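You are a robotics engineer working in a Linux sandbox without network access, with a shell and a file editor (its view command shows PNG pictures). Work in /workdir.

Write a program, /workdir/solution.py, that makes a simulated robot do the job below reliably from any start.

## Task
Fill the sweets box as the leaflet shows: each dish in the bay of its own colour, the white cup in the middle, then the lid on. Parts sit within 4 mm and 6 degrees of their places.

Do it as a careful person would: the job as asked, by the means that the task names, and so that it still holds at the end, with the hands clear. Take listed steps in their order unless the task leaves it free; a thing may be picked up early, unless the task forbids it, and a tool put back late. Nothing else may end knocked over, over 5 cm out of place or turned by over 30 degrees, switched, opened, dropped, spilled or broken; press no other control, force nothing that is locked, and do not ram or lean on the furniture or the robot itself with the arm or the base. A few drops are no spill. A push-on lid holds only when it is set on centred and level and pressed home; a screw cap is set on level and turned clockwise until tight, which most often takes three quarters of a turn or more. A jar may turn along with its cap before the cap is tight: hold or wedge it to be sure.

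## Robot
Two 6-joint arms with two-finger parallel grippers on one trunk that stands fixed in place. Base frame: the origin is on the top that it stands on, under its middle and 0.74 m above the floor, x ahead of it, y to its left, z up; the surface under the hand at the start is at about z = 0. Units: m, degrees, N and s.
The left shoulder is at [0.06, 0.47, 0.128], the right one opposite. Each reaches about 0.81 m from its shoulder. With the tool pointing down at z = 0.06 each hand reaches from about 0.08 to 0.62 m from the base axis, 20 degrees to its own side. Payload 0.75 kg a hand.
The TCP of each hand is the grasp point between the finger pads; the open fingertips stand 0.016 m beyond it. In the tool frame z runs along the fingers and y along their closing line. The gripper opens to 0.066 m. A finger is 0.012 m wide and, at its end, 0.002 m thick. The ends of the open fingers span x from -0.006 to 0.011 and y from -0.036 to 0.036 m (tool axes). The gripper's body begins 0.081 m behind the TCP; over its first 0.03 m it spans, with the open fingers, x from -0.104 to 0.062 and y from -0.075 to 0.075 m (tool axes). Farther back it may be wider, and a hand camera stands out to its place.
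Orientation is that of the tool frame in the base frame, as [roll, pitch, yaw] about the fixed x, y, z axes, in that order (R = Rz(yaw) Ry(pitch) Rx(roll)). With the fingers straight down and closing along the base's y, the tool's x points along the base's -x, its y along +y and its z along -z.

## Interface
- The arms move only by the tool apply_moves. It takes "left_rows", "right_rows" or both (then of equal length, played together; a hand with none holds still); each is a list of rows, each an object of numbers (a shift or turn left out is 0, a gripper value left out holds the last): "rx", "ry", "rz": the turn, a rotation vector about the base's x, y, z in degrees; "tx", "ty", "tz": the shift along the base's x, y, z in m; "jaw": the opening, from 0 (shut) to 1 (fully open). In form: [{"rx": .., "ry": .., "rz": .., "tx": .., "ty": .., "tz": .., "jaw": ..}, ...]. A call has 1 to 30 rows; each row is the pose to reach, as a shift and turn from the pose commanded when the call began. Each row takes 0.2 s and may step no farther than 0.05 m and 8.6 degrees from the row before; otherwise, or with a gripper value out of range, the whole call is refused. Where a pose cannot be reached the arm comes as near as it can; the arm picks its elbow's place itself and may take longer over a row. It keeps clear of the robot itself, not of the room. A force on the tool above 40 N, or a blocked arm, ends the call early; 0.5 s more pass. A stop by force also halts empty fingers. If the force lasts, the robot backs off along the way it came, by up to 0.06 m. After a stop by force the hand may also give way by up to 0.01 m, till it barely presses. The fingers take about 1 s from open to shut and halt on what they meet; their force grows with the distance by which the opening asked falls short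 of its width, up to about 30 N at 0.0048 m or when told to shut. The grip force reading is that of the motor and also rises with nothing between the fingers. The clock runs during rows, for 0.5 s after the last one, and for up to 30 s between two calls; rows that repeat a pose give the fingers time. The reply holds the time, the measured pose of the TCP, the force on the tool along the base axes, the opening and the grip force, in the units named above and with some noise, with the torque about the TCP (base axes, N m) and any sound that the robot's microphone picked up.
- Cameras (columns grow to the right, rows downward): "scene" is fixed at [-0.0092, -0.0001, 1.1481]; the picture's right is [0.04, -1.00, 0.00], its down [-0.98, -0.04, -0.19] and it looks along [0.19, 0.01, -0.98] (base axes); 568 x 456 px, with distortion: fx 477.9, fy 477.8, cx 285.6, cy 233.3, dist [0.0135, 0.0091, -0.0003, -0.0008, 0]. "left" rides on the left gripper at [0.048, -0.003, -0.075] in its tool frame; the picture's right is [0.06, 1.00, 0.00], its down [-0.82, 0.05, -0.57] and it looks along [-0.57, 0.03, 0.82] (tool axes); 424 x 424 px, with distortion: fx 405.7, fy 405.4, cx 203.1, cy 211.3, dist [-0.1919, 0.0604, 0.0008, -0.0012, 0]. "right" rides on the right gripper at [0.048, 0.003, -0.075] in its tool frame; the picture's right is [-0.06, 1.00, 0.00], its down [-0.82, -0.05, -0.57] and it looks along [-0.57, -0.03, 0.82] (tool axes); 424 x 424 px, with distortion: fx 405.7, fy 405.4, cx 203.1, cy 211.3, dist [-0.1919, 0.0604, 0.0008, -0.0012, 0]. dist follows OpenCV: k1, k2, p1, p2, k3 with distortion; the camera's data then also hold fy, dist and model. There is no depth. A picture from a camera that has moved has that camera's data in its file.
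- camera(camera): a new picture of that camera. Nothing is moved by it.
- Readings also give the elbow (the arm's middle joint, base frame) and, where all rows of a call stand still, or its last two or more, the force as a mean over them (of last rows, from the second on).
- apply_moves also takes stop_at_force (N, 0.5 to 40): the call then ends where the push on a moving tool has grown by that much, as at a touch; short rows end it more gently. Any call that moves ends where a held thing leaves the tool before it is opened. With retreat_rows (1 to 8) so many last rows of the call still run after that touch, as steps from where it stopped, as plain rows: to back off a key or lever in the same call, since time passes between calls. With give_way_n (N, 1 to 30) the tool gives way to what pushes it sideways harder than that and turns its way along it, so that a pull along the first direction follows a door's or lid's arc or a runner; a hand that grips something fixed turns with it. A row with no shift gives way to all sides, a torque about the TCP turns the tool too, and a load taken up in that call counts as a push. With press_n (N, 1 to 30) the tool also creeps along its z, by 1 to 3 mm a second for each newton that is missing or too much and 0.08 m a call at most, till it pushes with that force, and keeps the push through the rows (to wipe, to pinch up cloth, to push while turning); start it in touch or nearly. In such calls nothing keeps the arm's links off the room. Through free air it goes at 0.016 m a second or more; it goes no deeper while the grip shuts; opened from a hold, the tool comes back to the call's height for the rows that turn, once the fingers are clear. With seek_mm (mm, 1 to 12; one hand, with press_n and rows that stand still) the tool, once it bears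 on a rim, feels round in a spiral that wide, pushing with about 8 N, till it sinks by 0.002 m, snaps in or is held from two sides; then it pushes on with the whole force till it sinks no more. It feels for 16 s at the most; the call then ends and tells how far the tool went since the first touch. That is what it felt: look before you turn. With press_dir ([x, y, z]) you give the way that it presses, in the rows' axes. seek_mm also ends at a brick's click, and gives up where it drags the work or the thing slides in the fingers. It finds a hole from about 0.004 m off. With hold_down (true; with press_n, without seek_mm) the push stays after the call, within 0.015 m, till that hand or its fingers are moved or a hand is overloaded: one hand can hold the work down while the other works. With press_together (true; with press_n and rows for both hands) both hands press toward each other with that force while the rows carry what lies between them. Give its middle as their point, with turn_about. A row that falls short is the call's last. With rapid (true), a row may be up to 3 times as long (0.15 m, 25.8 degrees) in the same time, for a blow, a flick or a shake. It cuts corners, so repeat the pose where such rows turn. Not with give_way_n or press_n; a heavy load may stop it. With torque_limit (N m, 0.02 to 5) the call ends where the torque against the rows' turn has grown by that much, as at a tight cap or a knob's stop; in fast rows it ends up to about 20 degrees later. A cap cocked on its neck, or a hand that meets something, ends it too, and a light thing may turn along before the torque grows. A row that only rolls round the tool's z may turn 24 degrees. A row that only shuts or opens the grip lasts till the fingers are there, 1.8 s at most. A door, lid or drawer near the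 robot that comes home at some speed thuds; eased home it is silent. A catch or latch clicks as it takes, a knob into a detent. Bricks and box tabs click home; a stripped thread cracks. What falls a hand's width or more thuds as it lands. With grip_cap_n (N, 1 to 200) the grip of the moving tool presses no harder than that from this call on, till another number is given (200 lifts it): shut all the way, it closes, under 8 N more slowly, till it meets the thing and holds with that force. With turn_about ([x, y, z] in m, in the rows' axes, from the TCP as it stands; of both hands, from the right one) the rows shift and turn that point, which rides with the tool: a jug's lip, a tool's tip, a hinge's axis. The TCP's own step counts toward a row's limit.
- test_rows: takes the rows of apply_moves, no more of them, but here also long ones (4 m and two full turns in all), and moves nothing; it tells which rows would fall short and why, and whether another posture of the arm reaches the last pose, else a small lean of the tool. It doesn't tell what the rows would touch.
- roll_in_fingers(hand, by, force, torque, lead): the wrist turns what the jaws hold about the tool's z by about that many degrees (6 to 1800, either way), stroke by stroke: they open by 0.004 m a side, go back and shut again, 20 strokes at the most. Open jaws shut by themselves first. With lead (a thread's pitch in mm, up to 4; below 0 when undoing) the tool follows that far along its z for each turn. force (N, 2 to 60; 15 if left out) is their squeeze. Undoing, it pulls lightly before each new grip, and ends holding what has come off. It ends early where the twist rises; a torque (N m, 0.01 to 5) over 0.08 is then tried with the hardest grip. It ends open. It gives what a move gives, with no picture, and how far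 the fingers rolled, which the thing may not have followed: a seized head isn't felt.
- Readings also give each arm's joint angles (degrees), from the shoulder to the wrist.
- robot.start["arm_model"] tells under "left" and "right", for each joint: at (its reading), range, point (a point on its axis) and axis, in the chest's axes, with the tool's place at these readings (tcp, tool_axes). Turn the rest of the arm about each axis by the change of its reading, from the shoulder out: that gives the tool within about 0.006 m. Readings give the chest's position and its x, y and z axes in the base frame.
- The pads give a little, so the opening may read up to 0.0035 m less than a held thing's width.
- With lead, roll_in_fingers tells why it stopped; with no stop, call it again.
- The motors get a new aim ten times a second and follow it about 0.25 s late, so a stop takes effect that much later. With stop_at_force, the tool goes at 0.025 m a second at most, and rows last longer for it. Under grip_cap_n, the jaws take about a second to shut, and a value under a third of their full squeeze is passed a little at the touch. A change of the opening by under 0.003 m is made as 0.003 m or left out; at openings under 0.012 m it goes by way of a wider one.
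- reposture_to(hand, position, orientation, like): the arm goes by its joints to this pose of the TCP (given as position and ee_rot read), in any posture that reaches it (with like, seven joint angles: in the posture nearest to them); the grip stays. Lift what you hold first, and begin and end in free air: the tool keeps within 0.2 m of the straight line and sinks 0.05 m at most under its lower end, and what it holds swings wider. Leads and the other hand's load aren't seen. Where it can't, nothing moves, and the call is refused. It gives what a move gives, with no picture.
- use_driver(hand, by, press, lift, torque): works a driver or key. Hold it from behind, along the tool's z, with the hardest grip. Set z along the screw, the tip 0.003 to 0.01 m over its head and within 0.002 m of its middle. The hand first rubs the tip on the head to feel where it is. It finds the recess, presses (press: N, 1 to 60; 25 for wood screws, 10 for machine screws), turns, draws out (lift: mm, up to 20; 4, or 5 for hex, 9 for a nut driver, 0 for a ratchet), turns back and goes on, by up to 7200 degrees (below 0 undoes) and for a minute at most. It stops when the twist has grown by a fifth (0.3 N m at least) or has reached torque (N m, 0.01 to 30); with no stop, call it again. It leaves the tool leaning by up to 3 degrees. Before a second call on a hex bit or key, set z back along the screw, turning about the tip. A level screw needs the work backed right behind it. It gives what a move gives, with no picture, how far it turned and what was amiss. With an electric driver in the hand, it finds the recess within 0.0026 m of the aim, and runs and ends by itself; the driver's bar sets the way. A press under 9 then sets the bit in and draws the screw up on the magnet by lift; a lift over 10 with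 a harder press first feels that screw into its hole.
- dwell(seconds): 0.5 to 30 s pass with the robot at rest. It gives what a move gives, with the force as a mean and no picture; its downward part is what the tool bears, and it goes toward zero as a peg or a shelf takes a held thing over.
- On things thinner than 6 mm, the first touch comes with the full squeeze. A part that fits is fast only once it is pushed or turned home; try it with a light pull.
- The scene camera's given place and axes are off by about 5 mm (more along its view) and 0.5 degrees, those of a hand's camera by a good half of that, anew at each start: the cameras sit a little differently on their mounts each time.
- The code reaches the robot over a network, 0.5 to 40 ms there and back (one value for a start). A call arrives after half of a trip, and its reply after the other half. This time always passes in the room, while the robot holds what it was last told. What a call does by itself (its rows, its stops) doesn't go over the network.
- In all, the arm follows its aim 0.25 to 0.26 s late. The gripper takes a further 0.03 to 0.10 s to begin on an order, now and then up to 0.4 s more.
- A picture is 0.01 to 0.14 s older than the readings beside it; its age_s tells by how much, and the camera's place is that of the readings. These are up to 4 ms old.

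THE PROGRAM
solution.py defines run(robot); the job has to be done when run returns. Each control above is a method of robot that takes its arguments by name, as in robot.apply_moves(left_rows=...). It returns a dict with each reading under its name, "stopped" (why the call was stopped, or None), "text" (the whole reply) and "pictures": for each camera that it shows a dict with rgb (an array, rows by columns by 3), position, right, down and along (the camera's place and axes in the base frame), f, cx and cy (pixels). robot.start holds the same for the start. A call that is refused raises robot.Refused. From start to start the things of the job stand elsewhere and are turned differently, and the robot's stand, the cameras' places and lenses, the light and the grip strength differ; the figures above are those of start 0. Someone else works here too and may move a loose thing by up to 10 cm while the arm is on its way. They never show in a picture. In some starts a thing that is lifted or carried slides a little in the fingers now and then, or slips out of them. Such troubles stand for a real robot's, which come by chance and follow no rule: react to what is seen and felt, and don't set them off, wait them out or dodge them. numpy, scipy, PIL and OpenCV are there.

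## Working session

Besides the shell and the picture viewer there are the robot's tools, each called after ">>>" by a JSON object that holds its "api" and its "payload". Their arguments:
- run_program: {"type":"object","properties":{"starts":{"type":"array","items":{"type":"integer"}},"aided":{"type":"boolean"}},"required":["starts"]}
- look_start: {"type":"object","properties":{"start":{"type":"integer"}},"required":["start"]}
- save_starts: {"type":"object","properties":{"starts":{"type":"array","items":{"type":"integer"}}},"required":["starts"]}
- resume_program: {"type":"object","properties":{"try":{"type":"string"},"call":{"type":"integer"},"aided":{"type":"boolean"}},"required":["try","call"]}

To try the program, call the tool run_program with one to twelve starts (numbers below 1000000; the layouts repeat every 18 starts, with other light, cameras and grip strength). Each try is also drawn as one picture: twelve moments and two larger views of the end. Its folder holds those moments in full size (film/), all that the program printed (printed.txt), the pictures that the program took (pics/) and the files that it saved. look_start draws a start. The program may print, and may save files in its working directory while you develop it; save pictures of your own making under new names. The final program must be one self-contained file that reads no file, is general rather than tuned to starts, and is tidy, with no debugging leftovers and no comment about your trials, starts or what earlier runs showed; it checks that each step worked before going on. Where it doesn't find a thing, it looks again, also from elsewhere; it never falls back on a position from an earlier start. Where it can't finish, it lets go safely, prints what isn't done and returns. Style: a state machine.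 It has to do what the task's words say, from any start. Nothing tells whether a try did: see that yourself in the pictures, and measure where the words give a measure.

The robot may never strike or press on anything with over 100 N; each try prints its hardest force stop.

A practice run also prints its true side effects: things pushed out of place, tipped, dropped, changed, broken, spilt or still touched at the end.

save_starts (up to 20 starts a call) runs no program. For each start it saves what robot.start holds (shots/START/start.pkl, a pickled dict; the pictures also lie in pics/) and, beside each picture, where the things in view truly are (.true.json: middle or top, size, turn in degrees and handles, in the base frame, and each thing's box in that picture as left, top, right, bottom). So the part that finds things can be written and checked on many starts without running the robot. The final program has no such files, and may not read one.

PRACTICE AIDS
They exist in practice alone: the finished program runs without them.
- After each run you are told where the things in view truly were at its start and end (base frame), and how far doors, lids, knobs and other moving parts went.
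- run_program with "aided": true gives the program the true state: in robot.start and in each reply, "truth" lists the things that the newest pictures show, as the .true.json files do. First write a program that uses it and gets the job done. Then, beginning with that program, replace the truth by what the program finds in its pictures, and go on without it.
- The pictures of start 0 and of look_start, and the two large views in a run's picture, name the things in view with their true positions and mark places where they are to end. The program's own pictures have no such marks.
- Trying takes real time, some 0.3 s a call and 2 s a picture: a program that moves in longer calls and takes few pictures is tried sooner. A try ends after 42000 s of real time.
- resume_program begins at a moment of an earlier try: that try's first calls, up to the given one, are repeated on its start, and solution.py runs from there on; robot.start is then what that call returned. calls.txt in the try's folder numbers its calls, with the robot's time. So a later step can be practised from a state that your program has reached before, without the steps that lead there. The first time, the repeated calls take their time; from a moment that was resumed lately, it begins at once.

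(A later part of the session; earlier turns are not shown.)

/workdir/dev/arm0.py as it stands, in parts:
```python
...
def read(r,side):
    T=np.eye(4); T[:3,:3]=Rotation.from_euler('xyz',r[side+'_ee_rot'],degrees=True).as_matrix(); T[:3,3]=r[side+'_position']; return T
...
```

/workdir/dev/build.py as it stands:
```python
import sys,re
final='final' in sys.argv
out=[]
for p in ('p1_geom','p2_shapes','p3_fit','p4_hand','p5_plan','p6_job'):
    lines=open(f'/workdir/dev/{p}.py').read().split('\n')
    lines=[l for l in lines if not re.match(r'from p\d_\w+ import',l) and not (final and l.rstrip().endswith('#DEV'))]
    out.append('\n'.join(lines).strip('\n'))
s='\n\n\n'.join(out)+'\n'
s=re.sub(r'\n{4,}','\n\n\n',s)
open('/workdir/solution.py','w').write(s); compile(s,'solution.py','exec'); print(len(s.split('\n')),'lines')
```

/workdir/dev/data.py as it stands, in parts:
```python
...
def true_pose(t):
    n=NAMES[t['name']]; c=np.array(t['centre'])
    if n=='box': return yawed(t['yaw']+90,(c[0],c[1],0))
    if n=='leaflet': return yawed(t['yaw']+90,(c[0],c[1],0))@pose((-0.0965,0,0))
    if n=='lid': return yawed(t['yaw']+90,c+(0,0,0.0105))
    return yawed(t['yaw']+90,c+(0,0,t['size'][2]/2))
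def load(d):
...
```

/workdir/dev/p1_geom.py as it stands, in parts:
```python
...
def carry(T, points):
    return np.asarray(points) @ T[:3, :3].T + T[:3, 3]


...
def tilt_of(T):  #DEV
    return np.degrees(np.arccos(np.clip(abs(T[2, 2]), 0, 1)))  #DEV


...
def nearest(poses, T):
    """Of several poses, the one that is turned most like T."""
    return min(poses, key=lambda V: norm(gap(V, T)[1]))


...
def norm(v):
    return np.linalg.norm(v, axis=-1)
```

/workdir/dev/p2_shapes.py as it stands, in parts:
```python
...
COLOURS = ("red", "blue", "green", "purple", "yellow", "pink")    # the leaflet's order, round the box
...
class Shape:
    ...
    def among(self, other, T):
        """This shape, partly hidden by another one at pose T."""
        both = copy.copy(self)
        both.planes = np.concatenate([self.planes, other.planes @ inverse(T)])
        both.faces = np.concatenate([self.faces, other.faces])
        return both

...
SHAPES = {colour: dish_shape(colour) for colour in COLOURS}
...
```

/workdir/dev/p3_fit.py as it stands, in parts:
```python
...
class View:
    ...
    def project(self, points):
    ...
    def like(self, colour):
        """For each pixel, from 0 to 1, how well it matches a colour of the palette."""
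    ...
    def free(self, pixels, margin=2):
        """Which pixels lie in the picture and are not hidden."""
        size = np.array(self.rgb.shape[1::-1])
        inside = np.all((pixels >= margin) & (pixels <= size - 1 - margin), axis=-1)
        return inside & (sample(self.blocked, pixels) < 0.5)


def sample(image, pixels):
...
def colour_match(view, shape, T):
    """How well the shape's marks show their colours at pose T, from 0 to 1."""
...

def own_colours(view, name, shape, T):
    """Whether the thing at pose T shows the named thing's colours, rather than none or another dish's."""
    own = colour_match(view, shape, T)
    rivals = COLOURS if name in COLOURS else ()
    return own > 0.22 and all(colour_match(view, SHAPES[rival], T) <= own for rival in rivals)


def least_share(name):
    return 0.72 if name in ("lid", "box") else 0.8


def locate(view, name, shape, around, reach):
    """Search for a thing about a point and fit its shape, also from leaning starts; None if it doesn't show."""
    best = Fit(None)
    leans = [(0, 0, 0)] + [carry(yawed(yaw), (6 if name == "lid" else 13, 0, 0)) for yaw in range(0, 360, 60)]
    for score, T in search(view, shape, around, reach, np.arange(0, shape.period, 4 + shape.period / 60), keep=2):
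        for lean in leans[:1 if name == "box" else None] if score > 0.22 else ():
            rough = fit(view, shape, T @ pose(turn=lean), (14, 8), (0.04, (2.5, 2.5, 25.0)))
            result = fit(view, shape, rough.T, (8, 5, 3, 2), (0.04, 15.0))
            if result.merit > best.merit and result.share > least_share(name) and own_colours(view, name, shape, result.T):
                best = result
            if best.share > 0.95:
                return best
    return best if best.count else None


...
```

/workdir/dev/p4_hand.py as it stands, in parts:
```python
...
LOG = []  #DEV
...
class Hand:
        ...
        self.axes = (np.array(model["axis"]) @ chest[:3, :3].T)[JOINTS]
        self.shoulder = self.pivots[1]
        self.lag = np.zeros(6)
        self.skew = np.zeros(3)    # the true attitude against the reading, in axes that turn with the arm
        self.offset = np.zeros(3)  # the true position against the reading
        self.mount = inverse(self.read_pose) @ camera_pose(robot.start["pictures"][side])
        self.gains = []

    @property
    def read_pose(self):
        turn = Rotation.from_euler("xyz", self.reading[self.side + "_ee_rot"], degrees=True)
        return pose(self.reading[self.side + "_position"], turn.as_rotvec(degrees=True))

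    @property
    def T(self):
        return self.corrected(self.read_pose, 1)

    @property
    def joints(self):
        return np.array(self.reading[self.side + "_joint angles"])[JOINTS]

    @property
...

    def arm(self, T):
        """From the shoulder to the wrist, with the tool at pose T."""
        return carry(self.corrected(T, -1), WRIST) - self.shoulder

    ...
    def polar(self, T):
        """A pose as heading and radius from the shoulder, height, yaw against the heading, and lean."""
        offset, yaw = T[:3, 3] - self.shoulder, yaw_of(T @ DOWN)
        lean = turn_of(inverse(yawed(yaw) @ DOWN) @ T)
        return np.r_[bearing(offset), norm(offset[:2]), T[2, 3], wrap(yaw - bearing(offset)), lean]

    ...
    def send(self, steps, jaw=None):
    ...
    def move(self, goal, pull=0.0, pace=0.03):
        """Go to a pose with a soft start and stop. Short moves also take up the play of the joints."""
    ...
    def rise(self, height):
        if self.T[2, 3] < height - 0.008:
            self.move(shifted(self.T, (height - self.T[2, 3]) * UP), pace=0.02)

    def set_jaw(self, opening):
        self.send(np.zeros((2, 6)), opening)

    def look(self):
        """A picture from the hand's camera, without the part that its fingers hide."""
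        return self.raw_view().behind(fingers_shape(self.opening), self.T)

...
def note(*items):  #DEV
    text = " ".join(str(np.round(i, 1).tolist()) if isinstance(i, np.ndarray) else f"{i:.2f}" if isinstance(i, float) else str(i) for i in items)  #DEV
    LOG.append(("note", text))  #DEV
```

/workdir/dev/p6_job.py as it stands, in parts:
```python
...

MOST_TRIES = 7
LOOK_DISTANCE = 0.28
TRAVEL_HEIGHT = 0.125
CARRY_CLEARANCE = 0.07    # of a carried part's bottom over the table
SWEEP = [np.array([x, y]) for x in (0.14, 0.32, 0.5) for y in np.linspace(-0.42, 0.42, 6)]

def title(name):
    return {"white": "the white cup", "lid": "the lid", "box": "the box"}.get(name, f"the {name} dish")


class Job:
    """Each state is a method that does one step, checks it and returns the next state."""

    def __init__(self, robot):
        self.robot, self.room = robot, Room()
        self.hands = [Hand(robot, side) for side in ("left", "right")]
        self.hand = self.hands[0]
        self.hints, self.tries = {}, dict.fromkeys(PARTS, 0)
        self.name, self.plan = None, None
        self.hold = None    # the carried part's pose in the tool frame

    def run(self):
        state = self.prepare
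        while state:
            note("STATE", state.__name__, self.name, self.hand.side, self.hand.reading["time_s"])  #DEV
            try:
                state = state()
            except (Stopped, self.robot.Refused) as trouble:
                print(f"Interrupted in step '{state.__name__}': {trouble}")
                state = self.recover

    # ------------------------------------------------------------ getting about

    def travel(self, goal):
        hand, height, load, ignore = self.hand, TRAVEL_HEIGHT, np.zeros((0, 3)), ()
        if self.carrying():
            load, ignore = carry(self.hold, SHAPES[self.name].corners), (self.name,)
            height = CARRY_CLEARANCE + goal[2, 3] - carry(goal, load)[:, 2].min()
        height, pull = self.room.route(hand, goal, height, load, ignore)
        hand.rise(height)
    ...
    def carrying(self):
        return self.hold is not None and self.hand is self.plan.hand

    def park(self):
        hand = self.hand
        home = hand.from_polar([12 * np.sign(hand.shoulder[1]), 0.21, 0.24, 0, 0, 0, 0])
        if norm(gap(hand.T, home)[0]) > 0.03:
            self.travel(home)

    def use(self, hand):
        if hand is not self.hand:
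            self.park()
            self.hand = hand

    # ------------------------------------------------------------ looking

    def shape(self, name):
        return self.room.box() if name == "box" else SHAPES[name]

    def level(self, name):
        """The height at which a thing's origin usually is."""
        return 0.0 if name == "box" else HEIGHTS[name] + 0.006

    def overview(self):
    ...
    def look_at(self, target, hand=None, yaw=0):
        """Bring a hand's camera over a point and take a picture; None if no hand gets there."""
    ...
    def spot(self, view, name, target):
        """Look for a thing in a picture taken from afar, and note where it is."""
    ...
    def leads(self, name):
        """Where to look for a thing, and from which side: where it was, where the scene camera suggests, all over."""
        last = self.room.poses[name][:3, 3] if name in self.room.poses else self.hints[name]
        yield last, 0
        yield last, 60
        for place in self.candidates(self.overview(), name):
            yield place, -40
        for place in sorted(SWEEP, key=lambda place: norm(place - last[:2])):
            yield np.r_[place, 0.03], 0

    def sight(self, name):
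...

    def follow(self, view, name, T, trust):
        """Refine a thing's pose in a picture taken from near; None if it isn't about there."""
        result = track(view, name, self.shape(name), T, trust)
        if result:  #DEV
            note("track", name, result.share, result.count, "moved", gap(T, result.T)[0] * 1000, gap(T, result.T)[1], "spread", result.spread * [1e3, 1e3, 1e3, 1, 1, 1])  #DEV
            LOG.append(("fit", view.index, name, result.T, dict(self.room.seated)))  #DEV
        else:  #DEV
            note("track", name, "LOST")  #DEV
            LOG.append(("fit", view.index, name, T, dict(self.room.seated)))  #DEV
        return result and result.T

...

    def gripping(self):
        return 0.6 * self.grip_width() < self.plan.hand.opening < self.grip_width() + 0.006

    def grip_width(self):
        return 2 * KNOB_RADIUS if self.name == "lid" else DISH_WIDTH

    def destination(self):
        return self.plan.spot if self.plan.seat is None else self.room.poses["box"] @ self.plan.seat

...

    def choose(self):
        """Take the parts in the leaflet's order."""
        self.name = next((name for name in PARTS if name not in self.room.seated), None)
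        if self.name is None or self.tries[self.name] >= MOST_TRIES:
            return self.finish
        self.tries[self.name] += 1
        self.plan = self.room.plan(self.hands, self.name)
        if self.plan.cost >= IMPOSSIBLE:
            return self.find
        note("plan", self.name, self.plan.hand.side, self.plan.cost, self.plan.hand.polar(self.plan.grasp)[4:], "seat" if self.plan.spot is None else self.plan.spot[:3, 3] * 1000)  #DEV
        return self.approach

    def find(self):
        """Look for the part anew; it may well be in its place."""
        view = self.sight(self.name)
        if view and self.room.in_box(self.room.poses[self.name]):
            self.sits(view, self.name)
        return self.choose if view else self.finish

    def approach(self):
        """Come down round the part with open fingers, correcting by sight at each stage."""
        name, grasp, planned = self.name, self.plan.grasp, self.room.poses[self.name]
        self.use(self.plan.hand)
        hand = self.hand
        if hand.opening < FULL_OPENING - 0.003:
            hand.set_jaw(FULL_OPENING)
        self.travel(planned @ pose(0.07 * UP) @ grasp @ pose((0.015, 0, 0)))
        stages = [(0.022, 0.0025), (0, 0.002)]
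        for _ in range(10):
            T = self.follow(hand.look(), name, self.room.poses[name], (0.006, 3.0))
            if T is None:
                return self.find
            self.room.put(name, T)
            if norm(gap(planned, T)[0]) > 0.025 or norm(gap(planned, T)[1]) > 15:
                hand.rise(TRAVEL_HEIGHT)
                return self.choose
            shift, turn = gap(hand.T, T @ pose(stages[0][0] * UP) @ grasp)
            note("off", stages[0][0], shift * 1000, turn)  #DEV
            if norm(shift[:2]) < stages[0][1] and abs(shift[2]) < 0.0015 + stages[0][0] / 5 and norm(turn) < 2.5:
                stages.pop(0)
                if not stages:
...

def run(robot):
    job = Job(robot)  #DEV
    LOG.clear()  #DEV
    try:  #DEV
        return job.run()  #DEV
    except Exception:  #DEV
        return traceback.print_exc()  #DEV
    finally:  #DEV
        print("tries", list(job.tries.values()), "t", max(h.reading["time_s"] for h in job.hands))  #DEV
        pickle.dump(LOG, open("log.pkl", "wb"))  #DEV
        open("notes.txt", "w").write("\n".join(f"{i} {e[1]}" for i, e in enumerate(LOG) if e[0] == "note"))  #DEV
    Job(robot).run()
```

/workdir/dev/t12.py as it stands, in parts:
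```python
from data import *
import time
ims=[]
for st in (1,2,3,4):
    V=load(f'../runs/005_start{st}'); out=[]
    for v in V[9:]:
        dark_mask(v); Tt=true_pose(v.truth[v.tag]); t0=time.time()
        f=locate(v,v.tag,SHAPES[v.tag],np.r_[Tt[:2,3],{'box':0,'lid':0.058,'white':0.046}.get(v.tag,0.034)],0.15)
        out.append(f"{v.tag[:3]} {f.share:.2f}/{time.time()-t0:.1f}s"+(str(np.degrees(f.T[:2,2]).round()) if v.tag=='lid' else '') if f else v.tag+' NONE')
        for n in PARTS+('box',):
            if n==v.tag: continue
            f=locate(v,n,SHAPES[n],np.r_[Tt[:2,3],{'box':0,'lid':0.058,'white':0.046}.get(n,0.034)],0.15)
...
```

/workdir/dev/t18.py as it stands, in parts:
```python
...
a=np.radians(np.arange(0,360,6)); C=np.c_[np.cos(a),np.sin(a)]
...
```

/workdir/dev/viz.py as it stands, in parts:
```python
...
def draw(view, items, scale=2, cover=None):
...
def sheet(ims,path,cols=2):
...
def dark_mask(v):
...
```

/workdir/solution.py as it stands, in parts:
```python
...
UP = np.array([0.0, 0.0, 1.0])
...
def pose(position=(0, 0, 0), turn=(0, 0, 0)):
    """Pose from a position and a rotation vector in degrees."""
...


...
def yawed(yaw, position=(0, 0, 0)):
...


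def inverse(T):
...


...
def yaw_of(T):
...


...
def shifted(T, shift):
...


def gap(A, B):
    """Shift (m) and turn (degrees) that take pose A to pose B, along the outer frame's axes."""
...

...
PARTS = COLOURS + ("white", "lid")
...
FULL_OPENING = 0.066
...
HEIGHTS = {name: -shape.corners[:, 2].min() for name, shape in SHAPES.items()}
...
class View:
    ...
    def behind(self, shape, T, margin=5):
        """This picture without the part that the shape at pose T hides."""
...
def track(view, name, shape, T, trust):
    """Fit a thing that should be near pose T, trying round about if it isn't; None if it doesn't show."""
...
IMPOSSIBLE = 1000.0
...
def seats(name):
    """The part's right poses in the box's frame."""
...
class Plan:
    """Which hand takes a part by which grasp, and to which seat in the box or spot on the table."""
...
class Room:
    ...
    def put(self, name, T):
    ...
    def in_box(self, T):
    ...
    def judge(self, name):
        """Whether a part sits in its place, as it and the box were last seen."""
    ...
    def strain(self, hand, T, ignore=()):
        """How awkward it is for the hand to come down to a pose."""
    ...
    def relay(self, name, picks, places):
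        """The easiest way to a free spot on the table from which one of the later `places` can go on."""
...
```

```bash
cd /workdir/dev; cat > t26.py <<'E'
from data import *
ims=[]
for st,tag,n in ((3,'lid','yellow'),(4,'green','red')):
    V=load(f'../runs/005_start{st}')
    for v in V[9:]:
        if v.tag!=tag: continue
        dark_mask(v); Tt=true_pose(v.truth[v.tag])
        f=locate(v,n,SHAPES[n],np.r_[Tt[:2,3],0.034],0.15)
        if f and norm((f.T-true_pose(v.truth[n]))[:2,3])>0.03:
            print(st,n,f.share,f.count,f.T[:3,3],tilt_of(f.T),colour_match(v,SHAPES[n],f.T),true_pose(v.truth[n])[:3,3],[round(float(sample(v.like(c),v.project(carry(f.T,p))).mean()),2) for c,p in SHAPES[n].marks])
            ims.append(draw(v,[(SHAPES[n],f.T)],1.8))
sheet(ims,'/tmp/a.png',2)
E
python t26.py
```

```text
3 yellow 0.9152542372881356 108 [ 0.31035818 -0.34790307  0.09377731] 11.403322443148285 0.9166163802146912 [0.29  0.373 0.035] [0.59, 0.0]
4 red 0.851063829787234 40 [ 0.41133967 -0.02296388  0.05314018] 10.202102651077615 0.8746994733810425 [0.163 0.008 0.03 ] [0.38, 0.0]
```

View /tmp/a.png

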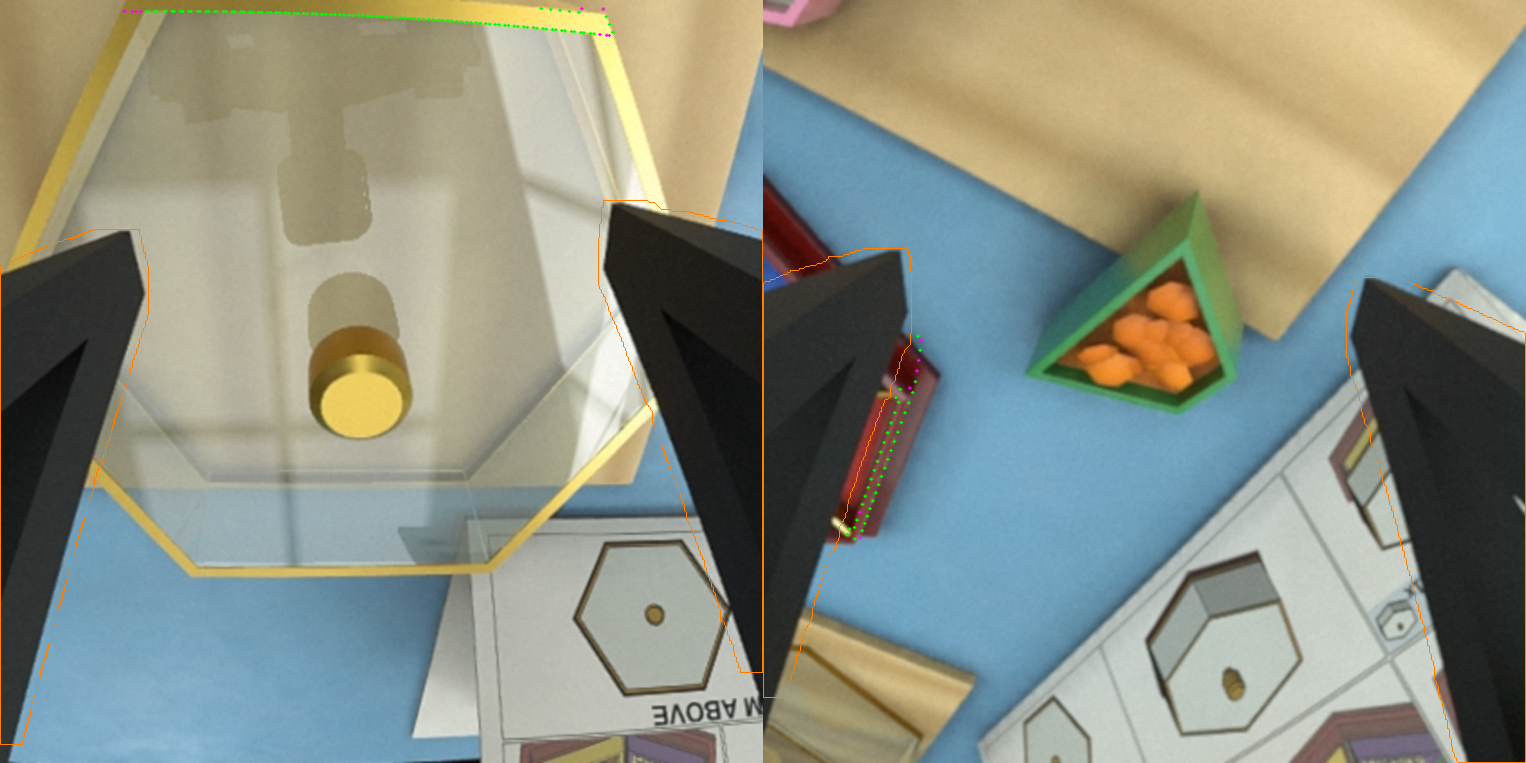

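```bash
cd /workdir/dev; python - <<'E'
s=open('p3_fit.py').read()
old=s[s.index('def own_colours'):s.index('def least_share')]
new='''def recognised(view, name, shape, T):
    """Whether enough of the thing at pose T is in view, and shows the named thing's colours rather than another's."""
    marks = np.vstack([points for _, points in shape.marks])
    if view.free(view.project(carry(T, marks))).mean() < (0.25 if name == "box" else 0.6):
        return False
    own = colour_match(view, shape, T)
    rivals = COLOURS if name in COLOURS else ()
    return own > 0.22 and all(colour_match(view, SHAPES[rival], T) <= own for rival in rivals)


'''
s=s.replace(old,new).replace('own_colours(view, name, shape, result.T)','recognised(view, name, shape, result.T)')
open('p3_fit.py','w').write(s)
E
grep -n own_colours *.py; time python t12.py
```

```text
1 red 0.99/0.1s red 0.95/0.1s blu 0.99/0.1s blu 0.94/0.6s gre 0.97/0.1s gre 0.95/0.2s pur 0.99/0.1s pur 0.93/0.5s yel 1.00/0.1s yel 0.96/0.1s pin 0.99/0.1s pin 1.00/0.1s box 0.86/0.3s box 0.97/0.2s box 0.94/0.3s box 0.96/0.2s whi 0.98/0.0s whi 0.99/0.1s lid 1.00/0.1s[ 2. -3.] lid 0.89/0.8s[ 2. -3.] lid 1.00/0.1s[ 2. -3.]
2 red 0.99/0.1s red 0.97/0.1s blu 0.99/0.1s blu 0.99/0.1s gre 0.95/0.1s gre 0.97/0.1s pur 0.98/0.1s pur 0.92/0.5s yel 1.00/0.1s yel 1.00/0.1s pin 0.99/0.1s pin 1.00/0.1s box 0.91/0.3s box 0.96/0.2s box 0.92/0.3s box 0.95/0.2s whi 1.00/0.0s whi 0.99/0.0s lid 0.96/0.1s[ 2. -3.] lid 0.91/0.8s[ 2. -4.] lid 0.93/0.6s[ 2. -3.]
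3 red 0.99/0.1s red 0.99/0.1s blu 0.98/0.1s blu 0.89/0.6s gre 0.98/0.1s gre 0.98/0.1s pur 0.99/0.1s pur 0.94/0.5s yel 0.99/0.1s yel 0.96/0.1s pin 0.98/0.1s pin 1.00/0.1s box 0.98/0.2s box 0.97/0.2s box 0.96/0.2s box 0.94/0.3s whi 1.00/0.0s whi 1.00/0.0s lid 0.99/0.1s[-1.  3.] lid 1.00/0.2s[-1.  4.] lid 0.99/0.1s[-2.  3.]
4 red 0.98/0.2s red 0.99/0.1s blu 1.00/0.1s blu 0.99/0.1s gre 0.93/0.4s gre 0.96/0.1s pur 0.97/0.1s pur 0.97/0.1s yel 1.00/0.1s yel 1.00/0.1s pin 0.99/0.1s pin 1.00/0.1s box 0.96/0.2s box 0.97/0.2s box 0.94/0.3s box 0.97/0.2s whi 0.99/0.0s whi 1.00/0.0s lid 0.98/0.1s[-2. -1.] lid 1.00/0.1s[-2. -0.] lid 1.00/0.1s[-2. -0.]
real	2m17.117s
user	2m16.469s
sys	0m0.824s
```

```bash
cd /workdir/dev; cat > t27.py <<'E'
import pickle,numpy as np,sys
for r in sys.argv[1:]:
    L=pickle.load(open(f'/workdir/runs/{r}/log.pkl','rb')); line=[]; f=None
    for e in L:
        if e[0]=='move': f=e[4][e[1]+'_wrist_force']
        if e[0]=='note':
            t=e[1].split()
            if t[0]=='STATE' and t[1]=='lower': line=[t[2][:3],t[3][0]]; on=True
            if t[0]=='off' and line: line.append(f"{t[1][:-3]}:{t[4].strip(',]')}/{f[2]:.0f}N")
            if t[0]=='down': line.append(f"d{t[3].strip(',]')}/{f[2]:.0f}N")
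            if t[0]=='STATE' and t[1] not in('lower','set_down') and line: print(' '.join(line)); line=[]
E
python t27.py 009_start0 009_start1 009_start2
```

```text
red l 21:1.6/-2N 21:0.4/-2N 9:-2.7/-2N 1:-0.1/1N 1:-0.0/0N d-0.3/5N d0.0/6N
blu l 21:-2.1/4N 21:3.0/-2N 21:1.6/-2N 9:-4.5/4N 9:3.6/-1N 9:0.3/-2N 1:-8.3/2N 1:-7.5/4N 1:1.5/13N d0.0/18N d-0.1/21N
gre l 21:2.1/4N 21:1.3/-3N 9:-0.4/-3N 1:-1.4/0N d-1.8/5N d-0.3/8N d-0.1/14N
pur l 21:0.3/3N 21:1.7/0N 9:-0.8/1N 1:-1.3/3N d-1.7/6N d-0.1/12N d-0.3/14N
yel l 21:0.5/-2N 21:-0.4/-3N 9:-1.3/4N 9:0.4/2N 1:-5.1/4N 1:-0.2/-0N d0.0/4N d-0.5/5N
pin l 14:0.4/3N d-2.6/3N d-3.0/3N d-3.9/3N d-2.0/6N d0.0/5N d-0.6/10N
pin r 21:0.5/4N 21:2.1/0N 21:1.3/-3N 21:-1.2/-1N 9:-6.9/4N
pin r 21:-0.6/4N 9:0.8/2N 9:-2.8/-3N 9:2.3/-3N 9:-5.2/-1N 1:-4.4/12N 1:-2.8/18N 1:1.6/17N d0.1/24N d0.1/25N
whi r 21:3.1/0N 21:1.7/-4N 21:0.8/-2N 9:-2.9/3N 9:4.1/1N 1:-5.3/0N 1:-0.1/7N d0.0/10N d-0.2/15N
lid r 47:5.1/1N 21:-1.1/0N 21:1.6/1N 21:-1.1/-1N 21:-1.4/-2N
lid r 47:-0.3/0N 21:-2.0/-2N
lid r
d-1.9/1N d-3.5/0N d-1.5/2N d-3.9/1N d-3.9/0N d-2.1/1N d-2.4/2N d-3.4/3N d-0.6/5N d-2.8/7N d-1.5/8N d-2.2/10N d-0.1/15N d-0.2/21N
red l 21:-2.0/-4N 21:0.9/-2N 9:-3.1/5N 1:1.4/2N d-0.2/7N d-0.1/12N
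blu l 21:-1.2/-2N 21:0.3/-3N 21:0.0/-2N 9:-3.5/7N 9:2.8/0N 9:0.9/-2N 1:-2.9/2N d-2.8/5N d-0.1/13N d-0.1/14N
gre l 21:1.1/4N 21:1.8/-0N 21:1.1/-0N 21:1.4/-0N 9:-3.0/4N 9:0.5/-1N 1:-2.7/4N d-2.3/6N d-0.5/13N d0.1/15N
pur l 21:1.0/4N 21:3.4/-1N 21:4.0/-2N 9:-9.1/3N 9:-0.7/3N 1:0.5/4N d-0.4/8N d-0.1/11N
yel l 21:1.3/-4N 21:-0.5/-2N 21:0.0/2N 21:0.7/-3N 9:-3.6/4N 9:0.1/1N 1:-1.9/2N d-0.7/5N d-0.2/7N
pin l 14:-3.8/3N d-3.0/3N d-3.4/3N d-3.9/3N d-4.3/3N d-1.1/4N d-1.8/6N d-0.4/12N d-0.1/15N
pin r 21:-1.5/4N 21:3.7/-2N 21:0.1/-1N
pin r 21:-2.1/2N 21:0.9/2N 21:-0.9/-2N 21:-0.2/-2N 9:-6.3/10N 9:-2.0/-0N 1:-5.5/13N 1:-1.3/10N d0.0/16N d-0.3/18N
d-2.9/4N d-2.8/8N d-2.5/7N d-2.1/14N d-1.0/20N d-2.4/26N d-2.0/28N d-2.4/27N d-2.4/29N d-2.8/29N d-2.7/29N d-2.9/30N d-1.4/31N d-0.1/29N d-0.1/28N
red r 21:-0.8/3N 9:-1.1/4N 1:1.0/10N d0.0/11N d-0.4/13N
blu l 21:-2.9/-2N 21:-2.3/-1N 9:-0.1/4N 1:0.0/0N d0.0/3N d-0.2/6N
gre l 21:2.5/5N 9:1.0/4N 1:1.5/4N d-0.6/8N d0.0/11N
pur l 21:-1.4/3N 21:5.0/-2N 21:-1.3/-3N 9:-3.6/4N 9:5.7/-3N 1:-2.2/-2N d-2.6/-0N d-1.7/4N d-0.2/8N d0.0/10N
yel l 21:2.5/3N 21:3.9/-2N 9:1.1/-3N 9:0.5/-4N 1:-5.3/3N 1:1.1/3N d-0.2/4N d-0.1/9N
pin r 21:1.0/4N
pin r 21:-0.5/3N 21:-2.4/3N 21:-2.4/4N 21:5.2/9N 9:0.0/2N 9:1.1/-1N 9:1.8/2N 9:1.4/-5N 1:-6.9/1N 1:1.0/10N d-0.2/12N d-0.2/18N
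```

```bash
cd /workdir/dev; cp p6_job.py old_p6_job.py; python - <<'E'
s=open('p6_job.py').read()
def swap(a,b,new):
    global s
    i=s.index(a); j=s.index(b,i); s=s[:i]+new+s[j:]
s=s.replace('''MOST_TRIES = 7
''','''MOST_TRIES, MOST_STOPS = 9, 15
''').replace('CARRY_CLEARANCE = 0.07 ','CARRY_CLEARANCE = 0.06 ').replace('''SWEEP = [''','''HOVER = 0.05              # of a part over its place, before it is lowered
SWEEP = [''')
s=s.replace('''        self.name, self.plan = None, None
''','''        self.name, self.plan, self.reviewed = None, None, set()
''')
swap('    def run(self):','    # ------------------------------------------------------------ getting about','''    def run(self):
        state, stops = self.prepare, 0
        while state and stops < MOST_STOPS + 3:
            note("STATE", state.__name__, self.name, self.hand.side, self.hand.reading["time_s"])  #DEV
            try:
                state = state()
            except (Stopped, self.robot.Refused) as trouble:
                print(f"Interrupted in step '{state.__name__}': {trouble}")
                note("STOP", trouble)  #DEV
                stops += 1
                state = self.finish if stops >= MOST_STOPS else self.recover if self.plan else state
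        undone = [title(name) for name in PARTS if name not in self.room.seated]
        print("Not in place: " + ", ".join(undone) if undone else "The box is filled and its lid is on.")

''')
s=s.replace('''        yield last, 0
        yield last, 60
''','''        for yaw in (0, 70, -70):
            yield last, yaw
''')
swap('    def follow(self','    def gripping(self)','''    def follow(self, view, name, T, trust, shape=None):
        """Fit a thing that should be near pose T; None if it isn't about there."""
        result = track(view, name, shape or self.shape(name), T, trust)
        if result:  #DEV
            note("track", name, result.share, result.count, "moved", gap(T, result.T)[0] * 1000, gap(T, result.T)[1])  #DEV
            LOG.append(("fit", view.index, name, result.T, dict(self.room.seated)))  #DEV
        else:  #DEV
            note("track", name, "LOST")  #DEV
            LOG.append(("fit", view.index, name, T, dict(self.room.seated)))  #DEV
        return result

    def watch_box(self, view):
        """Renew the box's pose from a picture; False if it isn't about where it was."""
        T = self.room.poses["box"]
        if self.carrying():
            view = view.behind(SHAPES[self.name], self.hand.T @ self.hold, 3)
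            result = self.follow(view, "box", T, (0.003, (0.5, 0.5, 1.2)))
        else:
            result = self.follow(view, "box", yawed(yaw_of(T), T[:3, 3]), (0.005, (1.0, 1.0, 2.0)))
        if result:
            self.room.put("box", result.T)
        return result is not None

    def watch_load(self):
        """Take a picture and renew the carried part's pose in the hand; None if it isn't safely there."""
        view, expected = self.hand.look(), self.hand.T @ self.hold
        held = self.follow(view, self.name, expected, (0.002, 1.5)) if self.gripping() else None
        if held is None or norm(gap(held.T, expected)[0]) > 0.025:
            return None
        self.hold = inverse(self.hand.T) @ held.T
        return view

    def check(self, view, name):
        """Look for a part in the box and judge whether it sits in its place. Returns its fit, if it shows."""
        room = self.room
        room.seated.pop(name, None)
        before = inverse(room.poses["box"]) @ room.poses[name]
        if not self.watch_box(view.behind(SHAPES[name], room.poses[name], 2)):
            return None
        box, seat = room.poses["box"], nearest(seats(name), before)
        shape = SHAPES[name].among(room.box(), inverse(seat))
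        results = [self.follow(view, name, box @ guess, (0.004, 3.0), shape) for guess in (seat, before)]
        best = max(filter(None, results), key=lambda result: result.merit, default=None)
        if best:
            room.put(name, best.T)
            room.judge(name)
        return best

''')
swap('    def choose(self):','def run(robot):','''    def choose(self):
        """Take the parts in the leaflet's order."""
        self.name = next((name for name in PARTS if name not in self.room.seated), None)
        if self.name is None or self.tries[self.name] >= MOST_TRIES:
            return self.finish
        if self.name not in COLOURS and self.name not in self.reviewed:
            return self.review
        self.tries[self.name] += 1
        plan = self.room.plan(self.hands, self.name)
        if plan.cost >= IMPOSSIBLE:
            return self.find
        self.plan = plan
        note("plan", self.name, self.plan.hand.side, self.plan.cost, self.plan.hand.polar(self.plan.grasp)[4:], "seat" if self.plan.spot is None else self.plan.spot[:3, 3] * 1000)  #DEV
        return self.approach if plan.seat is None else self.preview

    def review(self):
        """Before the cup hems them in or the lid covers them, see that the parts are all still in their places."""
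        self.reviewed.add(self.name)
        view = self.sight("box")
        if view is None:
            return self.finish
        for name in list(self.room.seated):
            self.check(view, name)
        return self.choose

    def preview(self):
        """With the hand still empty, see the box from where the part will hang over it."""
        planned = self.room.poses["box"]
        self.use(self.plan.hand)
        self.open_hand()
        self.travel(self.destination() @ pose(HOVER * UP) @ self.plan.grasp)
        if not self.watch_box(self.hand.look()):
            return self.choose if self.sight("box") else self.finish
        return self.choose if displaced(planned, self.room.poses["box"]) else self.approach

    def approach(self):
        """Come down round the part with open fingers, correcting by sight at each stage."""
        room, name, grasp = self.room, self.name, self.plan.grasp
        hand, planned = self.plan.hand, room.poses[name]
        self.use(hand)
        self.open_hand()
        self.travel(planned @ pose(0.07 * UP) @ grasp @ pose((0.015, 0, 0)))
        if room.in_box(planned) and self.check(hand.look(), name) and name in room.seated:
            return self.choose
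        stages = [(0.022, 0.0025), (0, 0.002)]
        for _ in range(10):
            seen = self.follow(hand.look(), name, room.poses[name], (0.006, 3.0))
            if seen is None:
                return self.find
            room.put(name, seen.T)
            if displaced(planned, seen.T):
                return self.choose
            height, tolerance = stages[0]
            shift, turn = gap(hand.T, seen.T @ pose(height * UP) @ grasp)
            note("off", height, shift * 1000, turn)  #DEV
            if norm(shift[:2]) < tolerance and abs(shift[2]) < 0.0015 + height / 5 and norm(turn) < 2.5:
                stages.pop(0)
                if not stages:
                    return self.grip
            hand.move(seen.T @ pose(stages[0][0] * UP) @ grasp, pace=0.015)
        return self.choose

    def grip(self):
        """Shut the fingers, lift the part a little and see that it came along."""
        hand = self.hand
        hand.set_jaw(0)
        note("grip", hand.opening * 1000, hand.reading[hand.side + "_grasp_force"])  #DEV
        if not self.gripping():
            return self.recover
        self.hold = inverse(hand.T) @ self.room.poses[self.name]
        hand.move(shifted(hand.T, 0.035 * UP), pace=0.012)
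        return self.deliver if self.watch_load() else self.recover

    def deliver(self):
        """Carry the part to over its place."""
        self.use(self.plan.hand)
        self.travel(self.destination() @ pose(HOVER * UP) @ inverse(self.hold))
        view = self.watch_load()
        if view is None:
            return self.recover
        return self.lower if self.plan.seat is None or self.watch_box(view) else self.find_box

    def find_box(self):
        """With a part in the hand, look for the box anew."""
        self.tries[self.name] += 1
        if self.tries[self.name] >= MOST_TRIES or not self.sight("box"):
            return self.recover
        T = self.destination() @ inverse(self.hold)
        return self.deliver if self.room.strain(self.plan.hand, T, PARTS + ("box",)) < IMPOSSIBLE else self.recover

    def lower(self):
        """Bring the part down by stages, lining it up by sight before each."""
        hand, into_box = self.hand, self.plan.seat is not None
        stages = [(0.038, 0.0025), (0.021, 0.0012), (0.009, 0.0015), (0.001, 0.003)] if into_box else [(0.014, 0.005)]
        for height, tolerance in stages:
            for _ in range(4):
                hand.move(self.destination() @ pose(height * UP) @ inverse(self.hold), pace=0.008)
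                view = self.watch_load()
                if view is None:
                    return self.recover
                if into_box and not self.watch_box(view) and height > 0.01:
                    return self.find_box
                shift, turn = gap(hand.T @ self.hold, self.destination() @ pose(height * UP))
                note("off", height * 1000, shift * 1000, turn)  #DEV
                if into_box and height < 0.03 and (norm(shift[:2]) > 0.008 or norm(turn) > 7):
                    return self.find_box
                if norm(shift[:2]) < tolerance and shift[2] > -0.004 and abs(turn[2]) < 800 * tolerance:
                    break
        return self.set_down

    def set_down(self):
        """Press the part lightly home and let go of it."""
        self.put_down(self.destination()[2, 3])
        return self.find if self.plan.seat is None else self.inspect

    def inspect(self):
        """See that the part sits in its place."""
        hand, name = self.hand, self.name
        self.open_hand()
        hand.move(hand.T @ pose((0.035, 0, -0.06 if name == "lid" else -0.04)))
        self.check(hand.look(), name)
        return self.choose if name in self.room.seated else self.find

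    def find(self):
        """Look for the part anew; it may well be in its place."""
        room, name, shares = self.room, self.name, [0]
        for yaw in (0, 80, -80) if room.in_box(room.poses[name]) else ():
            view = self.look_at(room.poses["box"][:3, 3] + 0.03 * UP, yaw=yaw)
            seen = view and self.check(view, name)
            if name in room.seated:
                return self.choose
            shares.append(seen.share if seen else 0)
        if max(shares) > 0.88:
            return self.choose
        view = self.sight(name)
        if view and room.in_box(room.poses[name]):
            self.check(view, name)
        return self.choose if view else self.finish

    def recover(self):
        """After a slip or a stop: put down what is still held, or else open the hand and look for the part anew."""
        if self.hold is not None:
            self.use(self.plan.hand)
            self.hand.send(np.zeros((1, 6)))
            if self.gripping():
                return self.put_aside
            T = self.hand.T @ self.hold
            self.room.put(self.name, yawed(yaw_of(T), (*T[:2, 3], self.level(self.name))))
            self.hold = None
        self.open_hand()
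        self.hand.rise(TRAVEL_HEIGHT)
        return self.find

    def put_aside(self):
        """Set the held part down on a free spot of the table, or else where it was taken from."""
        held = Plan(0, self.hand, inverse(self.hold), spot=self.room.poses[self.name])
        plan = self.room.relay(self.name, [held], [held])
        self.plan = plan if plan.cost < IMPOSSIBLE else held
        self.travel(self.destination() @ pose(0.025 * UP) @ inverse(self.hold))
        return self.set_down

    def finish(self):
        """Put down anything that is still held and take the hand away."""
        if self.hold is not None:
            self.use(self.plan.hand)
            self.put_down(HEIGHTS[self.name])
        self.park()


''')
s=s.replace('''    # ------------------------------------------------------------ looking
''','''    def open_hand(self):
        if self.hand.opening < FULL_OPENING - 0.003:
            self.hand.set_jaw(FULL_OPENING)

    def put_down(self, height):
        """Go down in small steps till the part stands, with its origin at about that height; let go and back off."""
        hand, signs = self.hand, 0
        while signs < 4 and (hand.T @ self.hold)[2, 3] > height - 0.012:
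            before = hand.T
            hand.move(shifted(before, -0.003 * UP))
            note("down", gap(before, hand.T)[0] * 1000, np.array(hand.reading[hand.side + "_wrist_force"]))  #DEV
            stalled, pressing = hand.T[2, 3] > before[2, 3] - 0.001, hand.push > 12
            signs = signs + int(stalled) + 2 * int(pressing) if stalled or pressing else 0
        self.room.put(self.name, hand.T @ self.hold)
        hand.set_jaw(self.grip_width() + 0.011)
        self.hold = None
        hand.move(shifted(hand.T, 0.03 * UP), pace=0.012)

    # ------------------------------------------------------------ looking
''')
s=s.replace('''class Job:
''','''def displaced(planned, seen):
    """Whether a thing is too far from where a plan had it."""
    shift, turn = gap(planned, seen)
    return norm(shift) > 0.025 or norm(turn) > 15


class Job:
''')
open('p6_job.py','w').write(s)
s=open('p4_hand.py').read()
s=s.replace('''    def arm(self, T):''','''    @property
    def push(self):
        """How hard the tool bears down, the joints' friction included."""
        return self.reading[self.side + "_wrist_force"][2]

    def arm(self, T):''')
open('p4_hand.py','w').write(s)
E
python build.py; cd ..; python -c "import solution"; python -m pyflakes solution.py 2>&1 | head
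```

```text
1452 lines
python3.13: No module named pyflakes
```

>>> {"api": "run_program", "payload": {"starts": [0,1,2,3]}}

```text
start 0: the program ran to its end; ended at 482 s after 367 calls; force stops 0; side effects: none; picture: runs/010_start0/film.png
truly, at the start (base frame, m): lacquer sweets box middle [0.323, -0.035, 0.01], turned -88.0 degrees; candied coconut dish middle [0.125, 0.288, 0.015], turned -54.0 degrees; candied ginger dish middle [0.121, 0.142, 0.015], turned -93.0 degrees; candied kumquat dish middle [0.405, 0.188, 0.025], turned 90.0 degrees; candied lotus seed dish middle [0.284, 0.409, 0.02], turned -20.0 degrees; candied tamarind dish middle [0.427, 0.322, 0.025], turned 68.0 degrees; candied winter melon dish middle [0.266, 0.219, 0.025], turned -158.0 degrees; melon seed cup middle [0.408, -0.207, 0.032], turned 98.0 degrees; sweets box lid middle [0.31, -0.415, 0.05], turned -176.0 degrees; sweet dish board middle [0.325, 0.25, 0.005], turned -90.0 degrees; sweets box leaflet middle [0.615, 0.011, 0.133], turned -91.0 degrees; sweets lid board middle [0.302, -0.325, 0.005], turned -82.0 degrees
truly, at the end (base frame, m): lacquer sweets box middle [0.321, -0.031, 0.01], turned -89.0 degrees; candied coconut dish middle [0.378, -0.031, 0.021], turned -89.0 degrees; candied ginger dish middle [0.349, 0.018, 0.021], turned -29.0 degrees; candied kumquat dish middle [0.293, 0.016, 0.021], turned 31.0 degrees; candied lotus seed dish middle [0.265, -0.033, 0.021], turned 91.0 degrees; candied tamarind dish middle [0.292, -0.08, 0.021], turned 151.0 degrees; candied winter melon dish middle [0.35, -0.079, 0.021], turned -149.0 degrees; melon seed cup middle [0.322, -0.031, 0.028], turned 91.0 degrees; sweets box lid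 middle [0.322, -0.03, 0.046], turned -150.0 degrees; sweet dish board middle [0.325, 0.25, 0.005], turned -90.0 degrees; sweets box leaflet middle [0.615, 0.011, 0.133], turned -91.0 degrees; sweets lid board middle [0.302, -0.325, 0.005], turned -82.0 degrees
Traceback (most recent call last):
  File "solution.py", line 1444, in run
    return job.run()  #DEV
           ~~~~~~~^^
  File "solution.py", line 1032, in run
    state = state()
  File "solution.py", line 1391, in inspect
    self.check(hand.look(), name)
    ~~~~~~~~~~^^^^^^^^^^^^^^^^^^^
  File "solution.py", line 1200, in check
    shape = SHAPES[name].among(room.box(), inverse(seat))
  File "solution.py", line 152, in among
    both.planes = np.concatenate([self.planes, other.planes @ inverse(T)])
                  ~~~~~~~~~~~~~~^^^^^^^^^^^^^^^^^^^^^^^^^^^^^^^^^^^^^^^^^^
ValueError: all the input array dimensions except for the concatenation axis must match exactly, but along dimension 1, the array at index 0 has size 26 and the array at index 1 has size 8
tries [1, 1, 1, 1, 1, 2, 1, 1] t 481.5

start 1: the program ran to its end; ended at 492 s after 361 calls; force stops 0; side effects: none; picture: runs/010_start1/film.png
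truly, at the start (base frame, m): lacquer sweets box middle [0.308, -0.067, 0.01], turned -89.0 degrees; candied coconut dish middle [0.275, 0.104, 0.025], turned 18.0 degrees; candied ginger dish middle [0.209, 0.286, 0.021], turned -50.0 degrees; candied kumquat dish middle [0.499, 0.204, 0.025], turned -9.0 degrees; candied lotus seed dish middle [0.359, 0.364, 0.019], turned -158.0 degrees; candied tamarind dish middle [0.35, 0.24, 0.025], turned -40.0 degrees; candied winter melon dish middle [0.174, 0.13, 0.015], turned 75.0 degrees; melon seed cup middle [0.5, -0.083, 0.022], turned 179.0 degrees; sweets box lid middle [0.418, -0.434, 0.049], turned -176.0 degrees; sweet dish board middle [0.375, 0.2, 0.005], turned -90.0 degrees; sweets box leaflet middle [0.645, -0.096, 0.133], turned -91.0 degrees; sweets lid board middle [0.337, -0.338, 0.005], turned -87.0 degrees
truly, at the end (base frame, m): lacquer sweets box middle [0.311, -0.07, 0.01], turned -89.0 degrees; candied coconut dish middle [0.366, -0.069, 0.021], turned -89.0 degrees; candied ginger dish middle [0.338, -0.022, 0.021], turned -29.0 degrees; candied kumquat dish middle [0.282, -0.022, 0.021], turned 30.0 degrees; candied lotus seed dish middle [0.256, -0.07, 0.021], turned 91.0 degrees; candied tamarind dish middle [0.284, -0.119, 0.021], turned 151.0 degrees; candied winter melon dish middle [0.34, -0.117, 0.021], turned -149.0 degrees; melon seed cup middle [0.312, -0.069, 0.028], turned 151.0 degrees; sweets box lid middle [0.312, -0.069, 0.046], turned -150.0 degrees; sweet dish board middle [0.375, 0.2, 0.005], turned -90.0 degrees; sweets lid board middle [0.337, -0.338, 0.005], turned -87.0 degrees; sweets box leaflet middle [0.645, -0.096, 0.133], turned -91.0 degrees
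Traceback (most recent call last):
  File "solution.py", line 1444, in run
    return job.run()  #DEV
           ~~~~~~~^^
  File "solution.py", line 1032, in run
    state = state()
  File "solution.py", line 1391, in inspect
    self.check(hand.look(), name)
    ~~~~~~~~~~^^^^^^^^^^^^^^^^^^^
  File "solution.py", line 1200, in check
    shape = SHAPES[name].among(room.box(), inverse(seat))
  File "solution.py", line 152, in among
    both.planes = np.concatenate([self.planes, other.planes @ inverse(T)])
                  ~~~~~~~~~~~~~~^^^^^^^^^^^^^^^^^^^^^^^^^^^^^^^^^^^^^^^^^^
ValueError: all the input array dimensions except for the concatenation axis must match exactly, but along dimension 1, the array at index 0 has size 26 and the array at index 1 has size 8
tries [1, 1, 1, 1, 1, 2, 1, 1] t 491.7

start 2: the program ran to its end; ended at 625 s after 555 calls; force stops 0; side effects: none; picture: runs/010_start2/film.png
truly, at the start (base frame, m): lacquer sweets box middle [0.358, -0.061, 0.01], turned -94.0 degrees; candied coconut dish middle [0.257, 0.12, 0.025], turned -80.0 degrees; candied ginger dish middle [0.215, 0.318, 0.023], turned 20.0 degrees; candied kumquat dish middle [0.445, 0.299, 0.025], turned 76.0 degrees; candied lotus seed dish middle [0.36, 0.336, 0.025], turned -94.0 degrees; candied tamarind dish middle [0.546, 0.206, 0.022], turned -178.0 degrees; candied winter melon dish middle [0.169, 0.116, 0.015], turned -85.0 degrees; sweets box lid middle [0.39, -0.29, 0.05], turned 1.0 degrees; sweet dish board middle [0.376, 0.206, 0.005], turned -90.0 degrees; sweets box leaflet middle [0.659, -0.084, 0.133], turned -91.0 degrees; sweets lid board middle [0.364, -0.336, 0.005], turned -86.0 degrees
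truly, at the end (base frame, m): lacquer sweets box middle [0.363, -0.067, 0.01], turned -93.0 degrees; candied coconut dish middle [0.42, -0.069, 0.021], turned -94.0 degrees; candied ginger dish middle [0.395, -0.021, 0.021], turned -33.0 degrees; candied kumquat dish middle [0.339, -0.018, 0.021], turned 27.0 degrees; candied lotus seed dish middle [0.308, -0.064, 0.021], turned 87.0 degrees; candied tamarind dish middle [0.333, -0.116, 0.021], turned 147.0 degrees; candied winter melon dish middle [0.389, -0.117, 0.021], turned -153.0 degrees; melon seed cup middle [0.189, -0.36, 0.026], turned -93.0 degrees; sweets box lid middle [0.39, -0.29, 0.05], turned 1.0 degrees; sweets lid board middle [0.364, -0.336, 0.005], turned -86.0 degrees; sweet dish board middle [0.376, 0.206, 0.005], turned -90.0 degrees
Not in place: the white cup, the lid
tries [2, 1, 1, 1, 1, 1, 9, 0] t 624.8

start 3: the program ran to its end; ended at 494 s after 372 calls; force stops 0; side effects: none; picture: runs/010_start3/film.png
truly, at the start (base frame, m): lacquer sweets box middle [0.353, -0.057, 0.01], turned -92.0 degrees; candied coconut dish middle [0.2, 0.15, 0.02], turned 98.0 degrees; candied ginger dish middle [0.373, 0.256, 0.025], turned 5.0 degrees; candied kumquat dish middle [0.316, 0.141, 0.025], turned -166.0 degrees; candied lotus seed dish middle [0.474, 0.373, 0.022], turned -56.0 degrees; candied tamarind dish middle [0.29, 0.373, 0.02], turned -16.0 degrees; candied winter melon dish middle [0.167, -0.006, 0.015], turned -167.0 degrees; melon seed cup middle [0.201, -0.238, 0.027], turned 152.0 degrees; sweets box lid middle [0.425, -0.34, 0.05], turned -90.0 degrees; sweet dish board middle [0.368, 0.218, 0.005], turned -87.0 degrees; sweets lid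 board middle [0.375, -0.34, 0.005], turned -90.0 degrees; sweets box leaflet middle [0.65, -0.074, 0.133], turned -92.0 degrees
truly, at the end (base frame, m): lacquer sweets box middle [0.355, -0.06, 0.01], turned -92.0 degrees; candied coconut dish middle [0.411, -0.063, 0.021], turned -92.0 degrees; candied ginger dish middle [0.384, -0.012, 0.021], turned -32.0 degrees; candied kumquat dish middle [0.328, -0.011, 0.021], turned 27.0 degrees; candied lotus seed dish middle [0.299, -0.06, 0.021], turned 88.0 degrees; candied tamarind dish middle [0.326, -0.107, 0.021], turned 148.0 degrees; candied winter melon dish middle [0.382, -0.11, 0.021], turned -152.0 degrees; melon seed cup middle [0.356, -0.06, 0.028], turned 148.0 degrees; sweets box lid middle [0.356, -0.061, 0.046], turned -92.0 degrees; sweet dish board middle [0.368, 0.218, 0.005], turned -87.0 degrees; sweets box leaflet middle [0.65, -0.074, 0.133], turned -92.0 degrees; sweets lid board middle [0.375, -0.34, 0.005], turned -90.0 degrees
Traceback (most recent call last):
  File "solution.py", line 1444, in run
    return job.run()  #DEV
           ~~~~~~~^^
  File "solution.py", line 1032, in run
    state = state()
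  File "solution.py", line 1391, in inspect
    self.check(hand.look(), name)
    ~~~~~~~~~~^^^^^^^^^^^^^^^^^^^
  File "solution.py", line 1200, in check
    shape = SHAPES[name].among(room.box(), inverse(seat))
  File "solution.py", line 152, in among
    both.planes = np.concatenate([self.planes, other.planes @ inverse(T)])
                  ~~~~~~~~~~~~~~^^^^^^^^^^^^^^^^^^^^^^^^^^^^^^^^^^^^^^^^^^
ValueError: all the input array dimensions except for the concatenation axis must match exactly, but along dimension 1, the array at index 0 has size 26 and the array at index 1 has size 8
tries [1, 1, 1, 1, 1, 1, 1, 1] t 493.5
```

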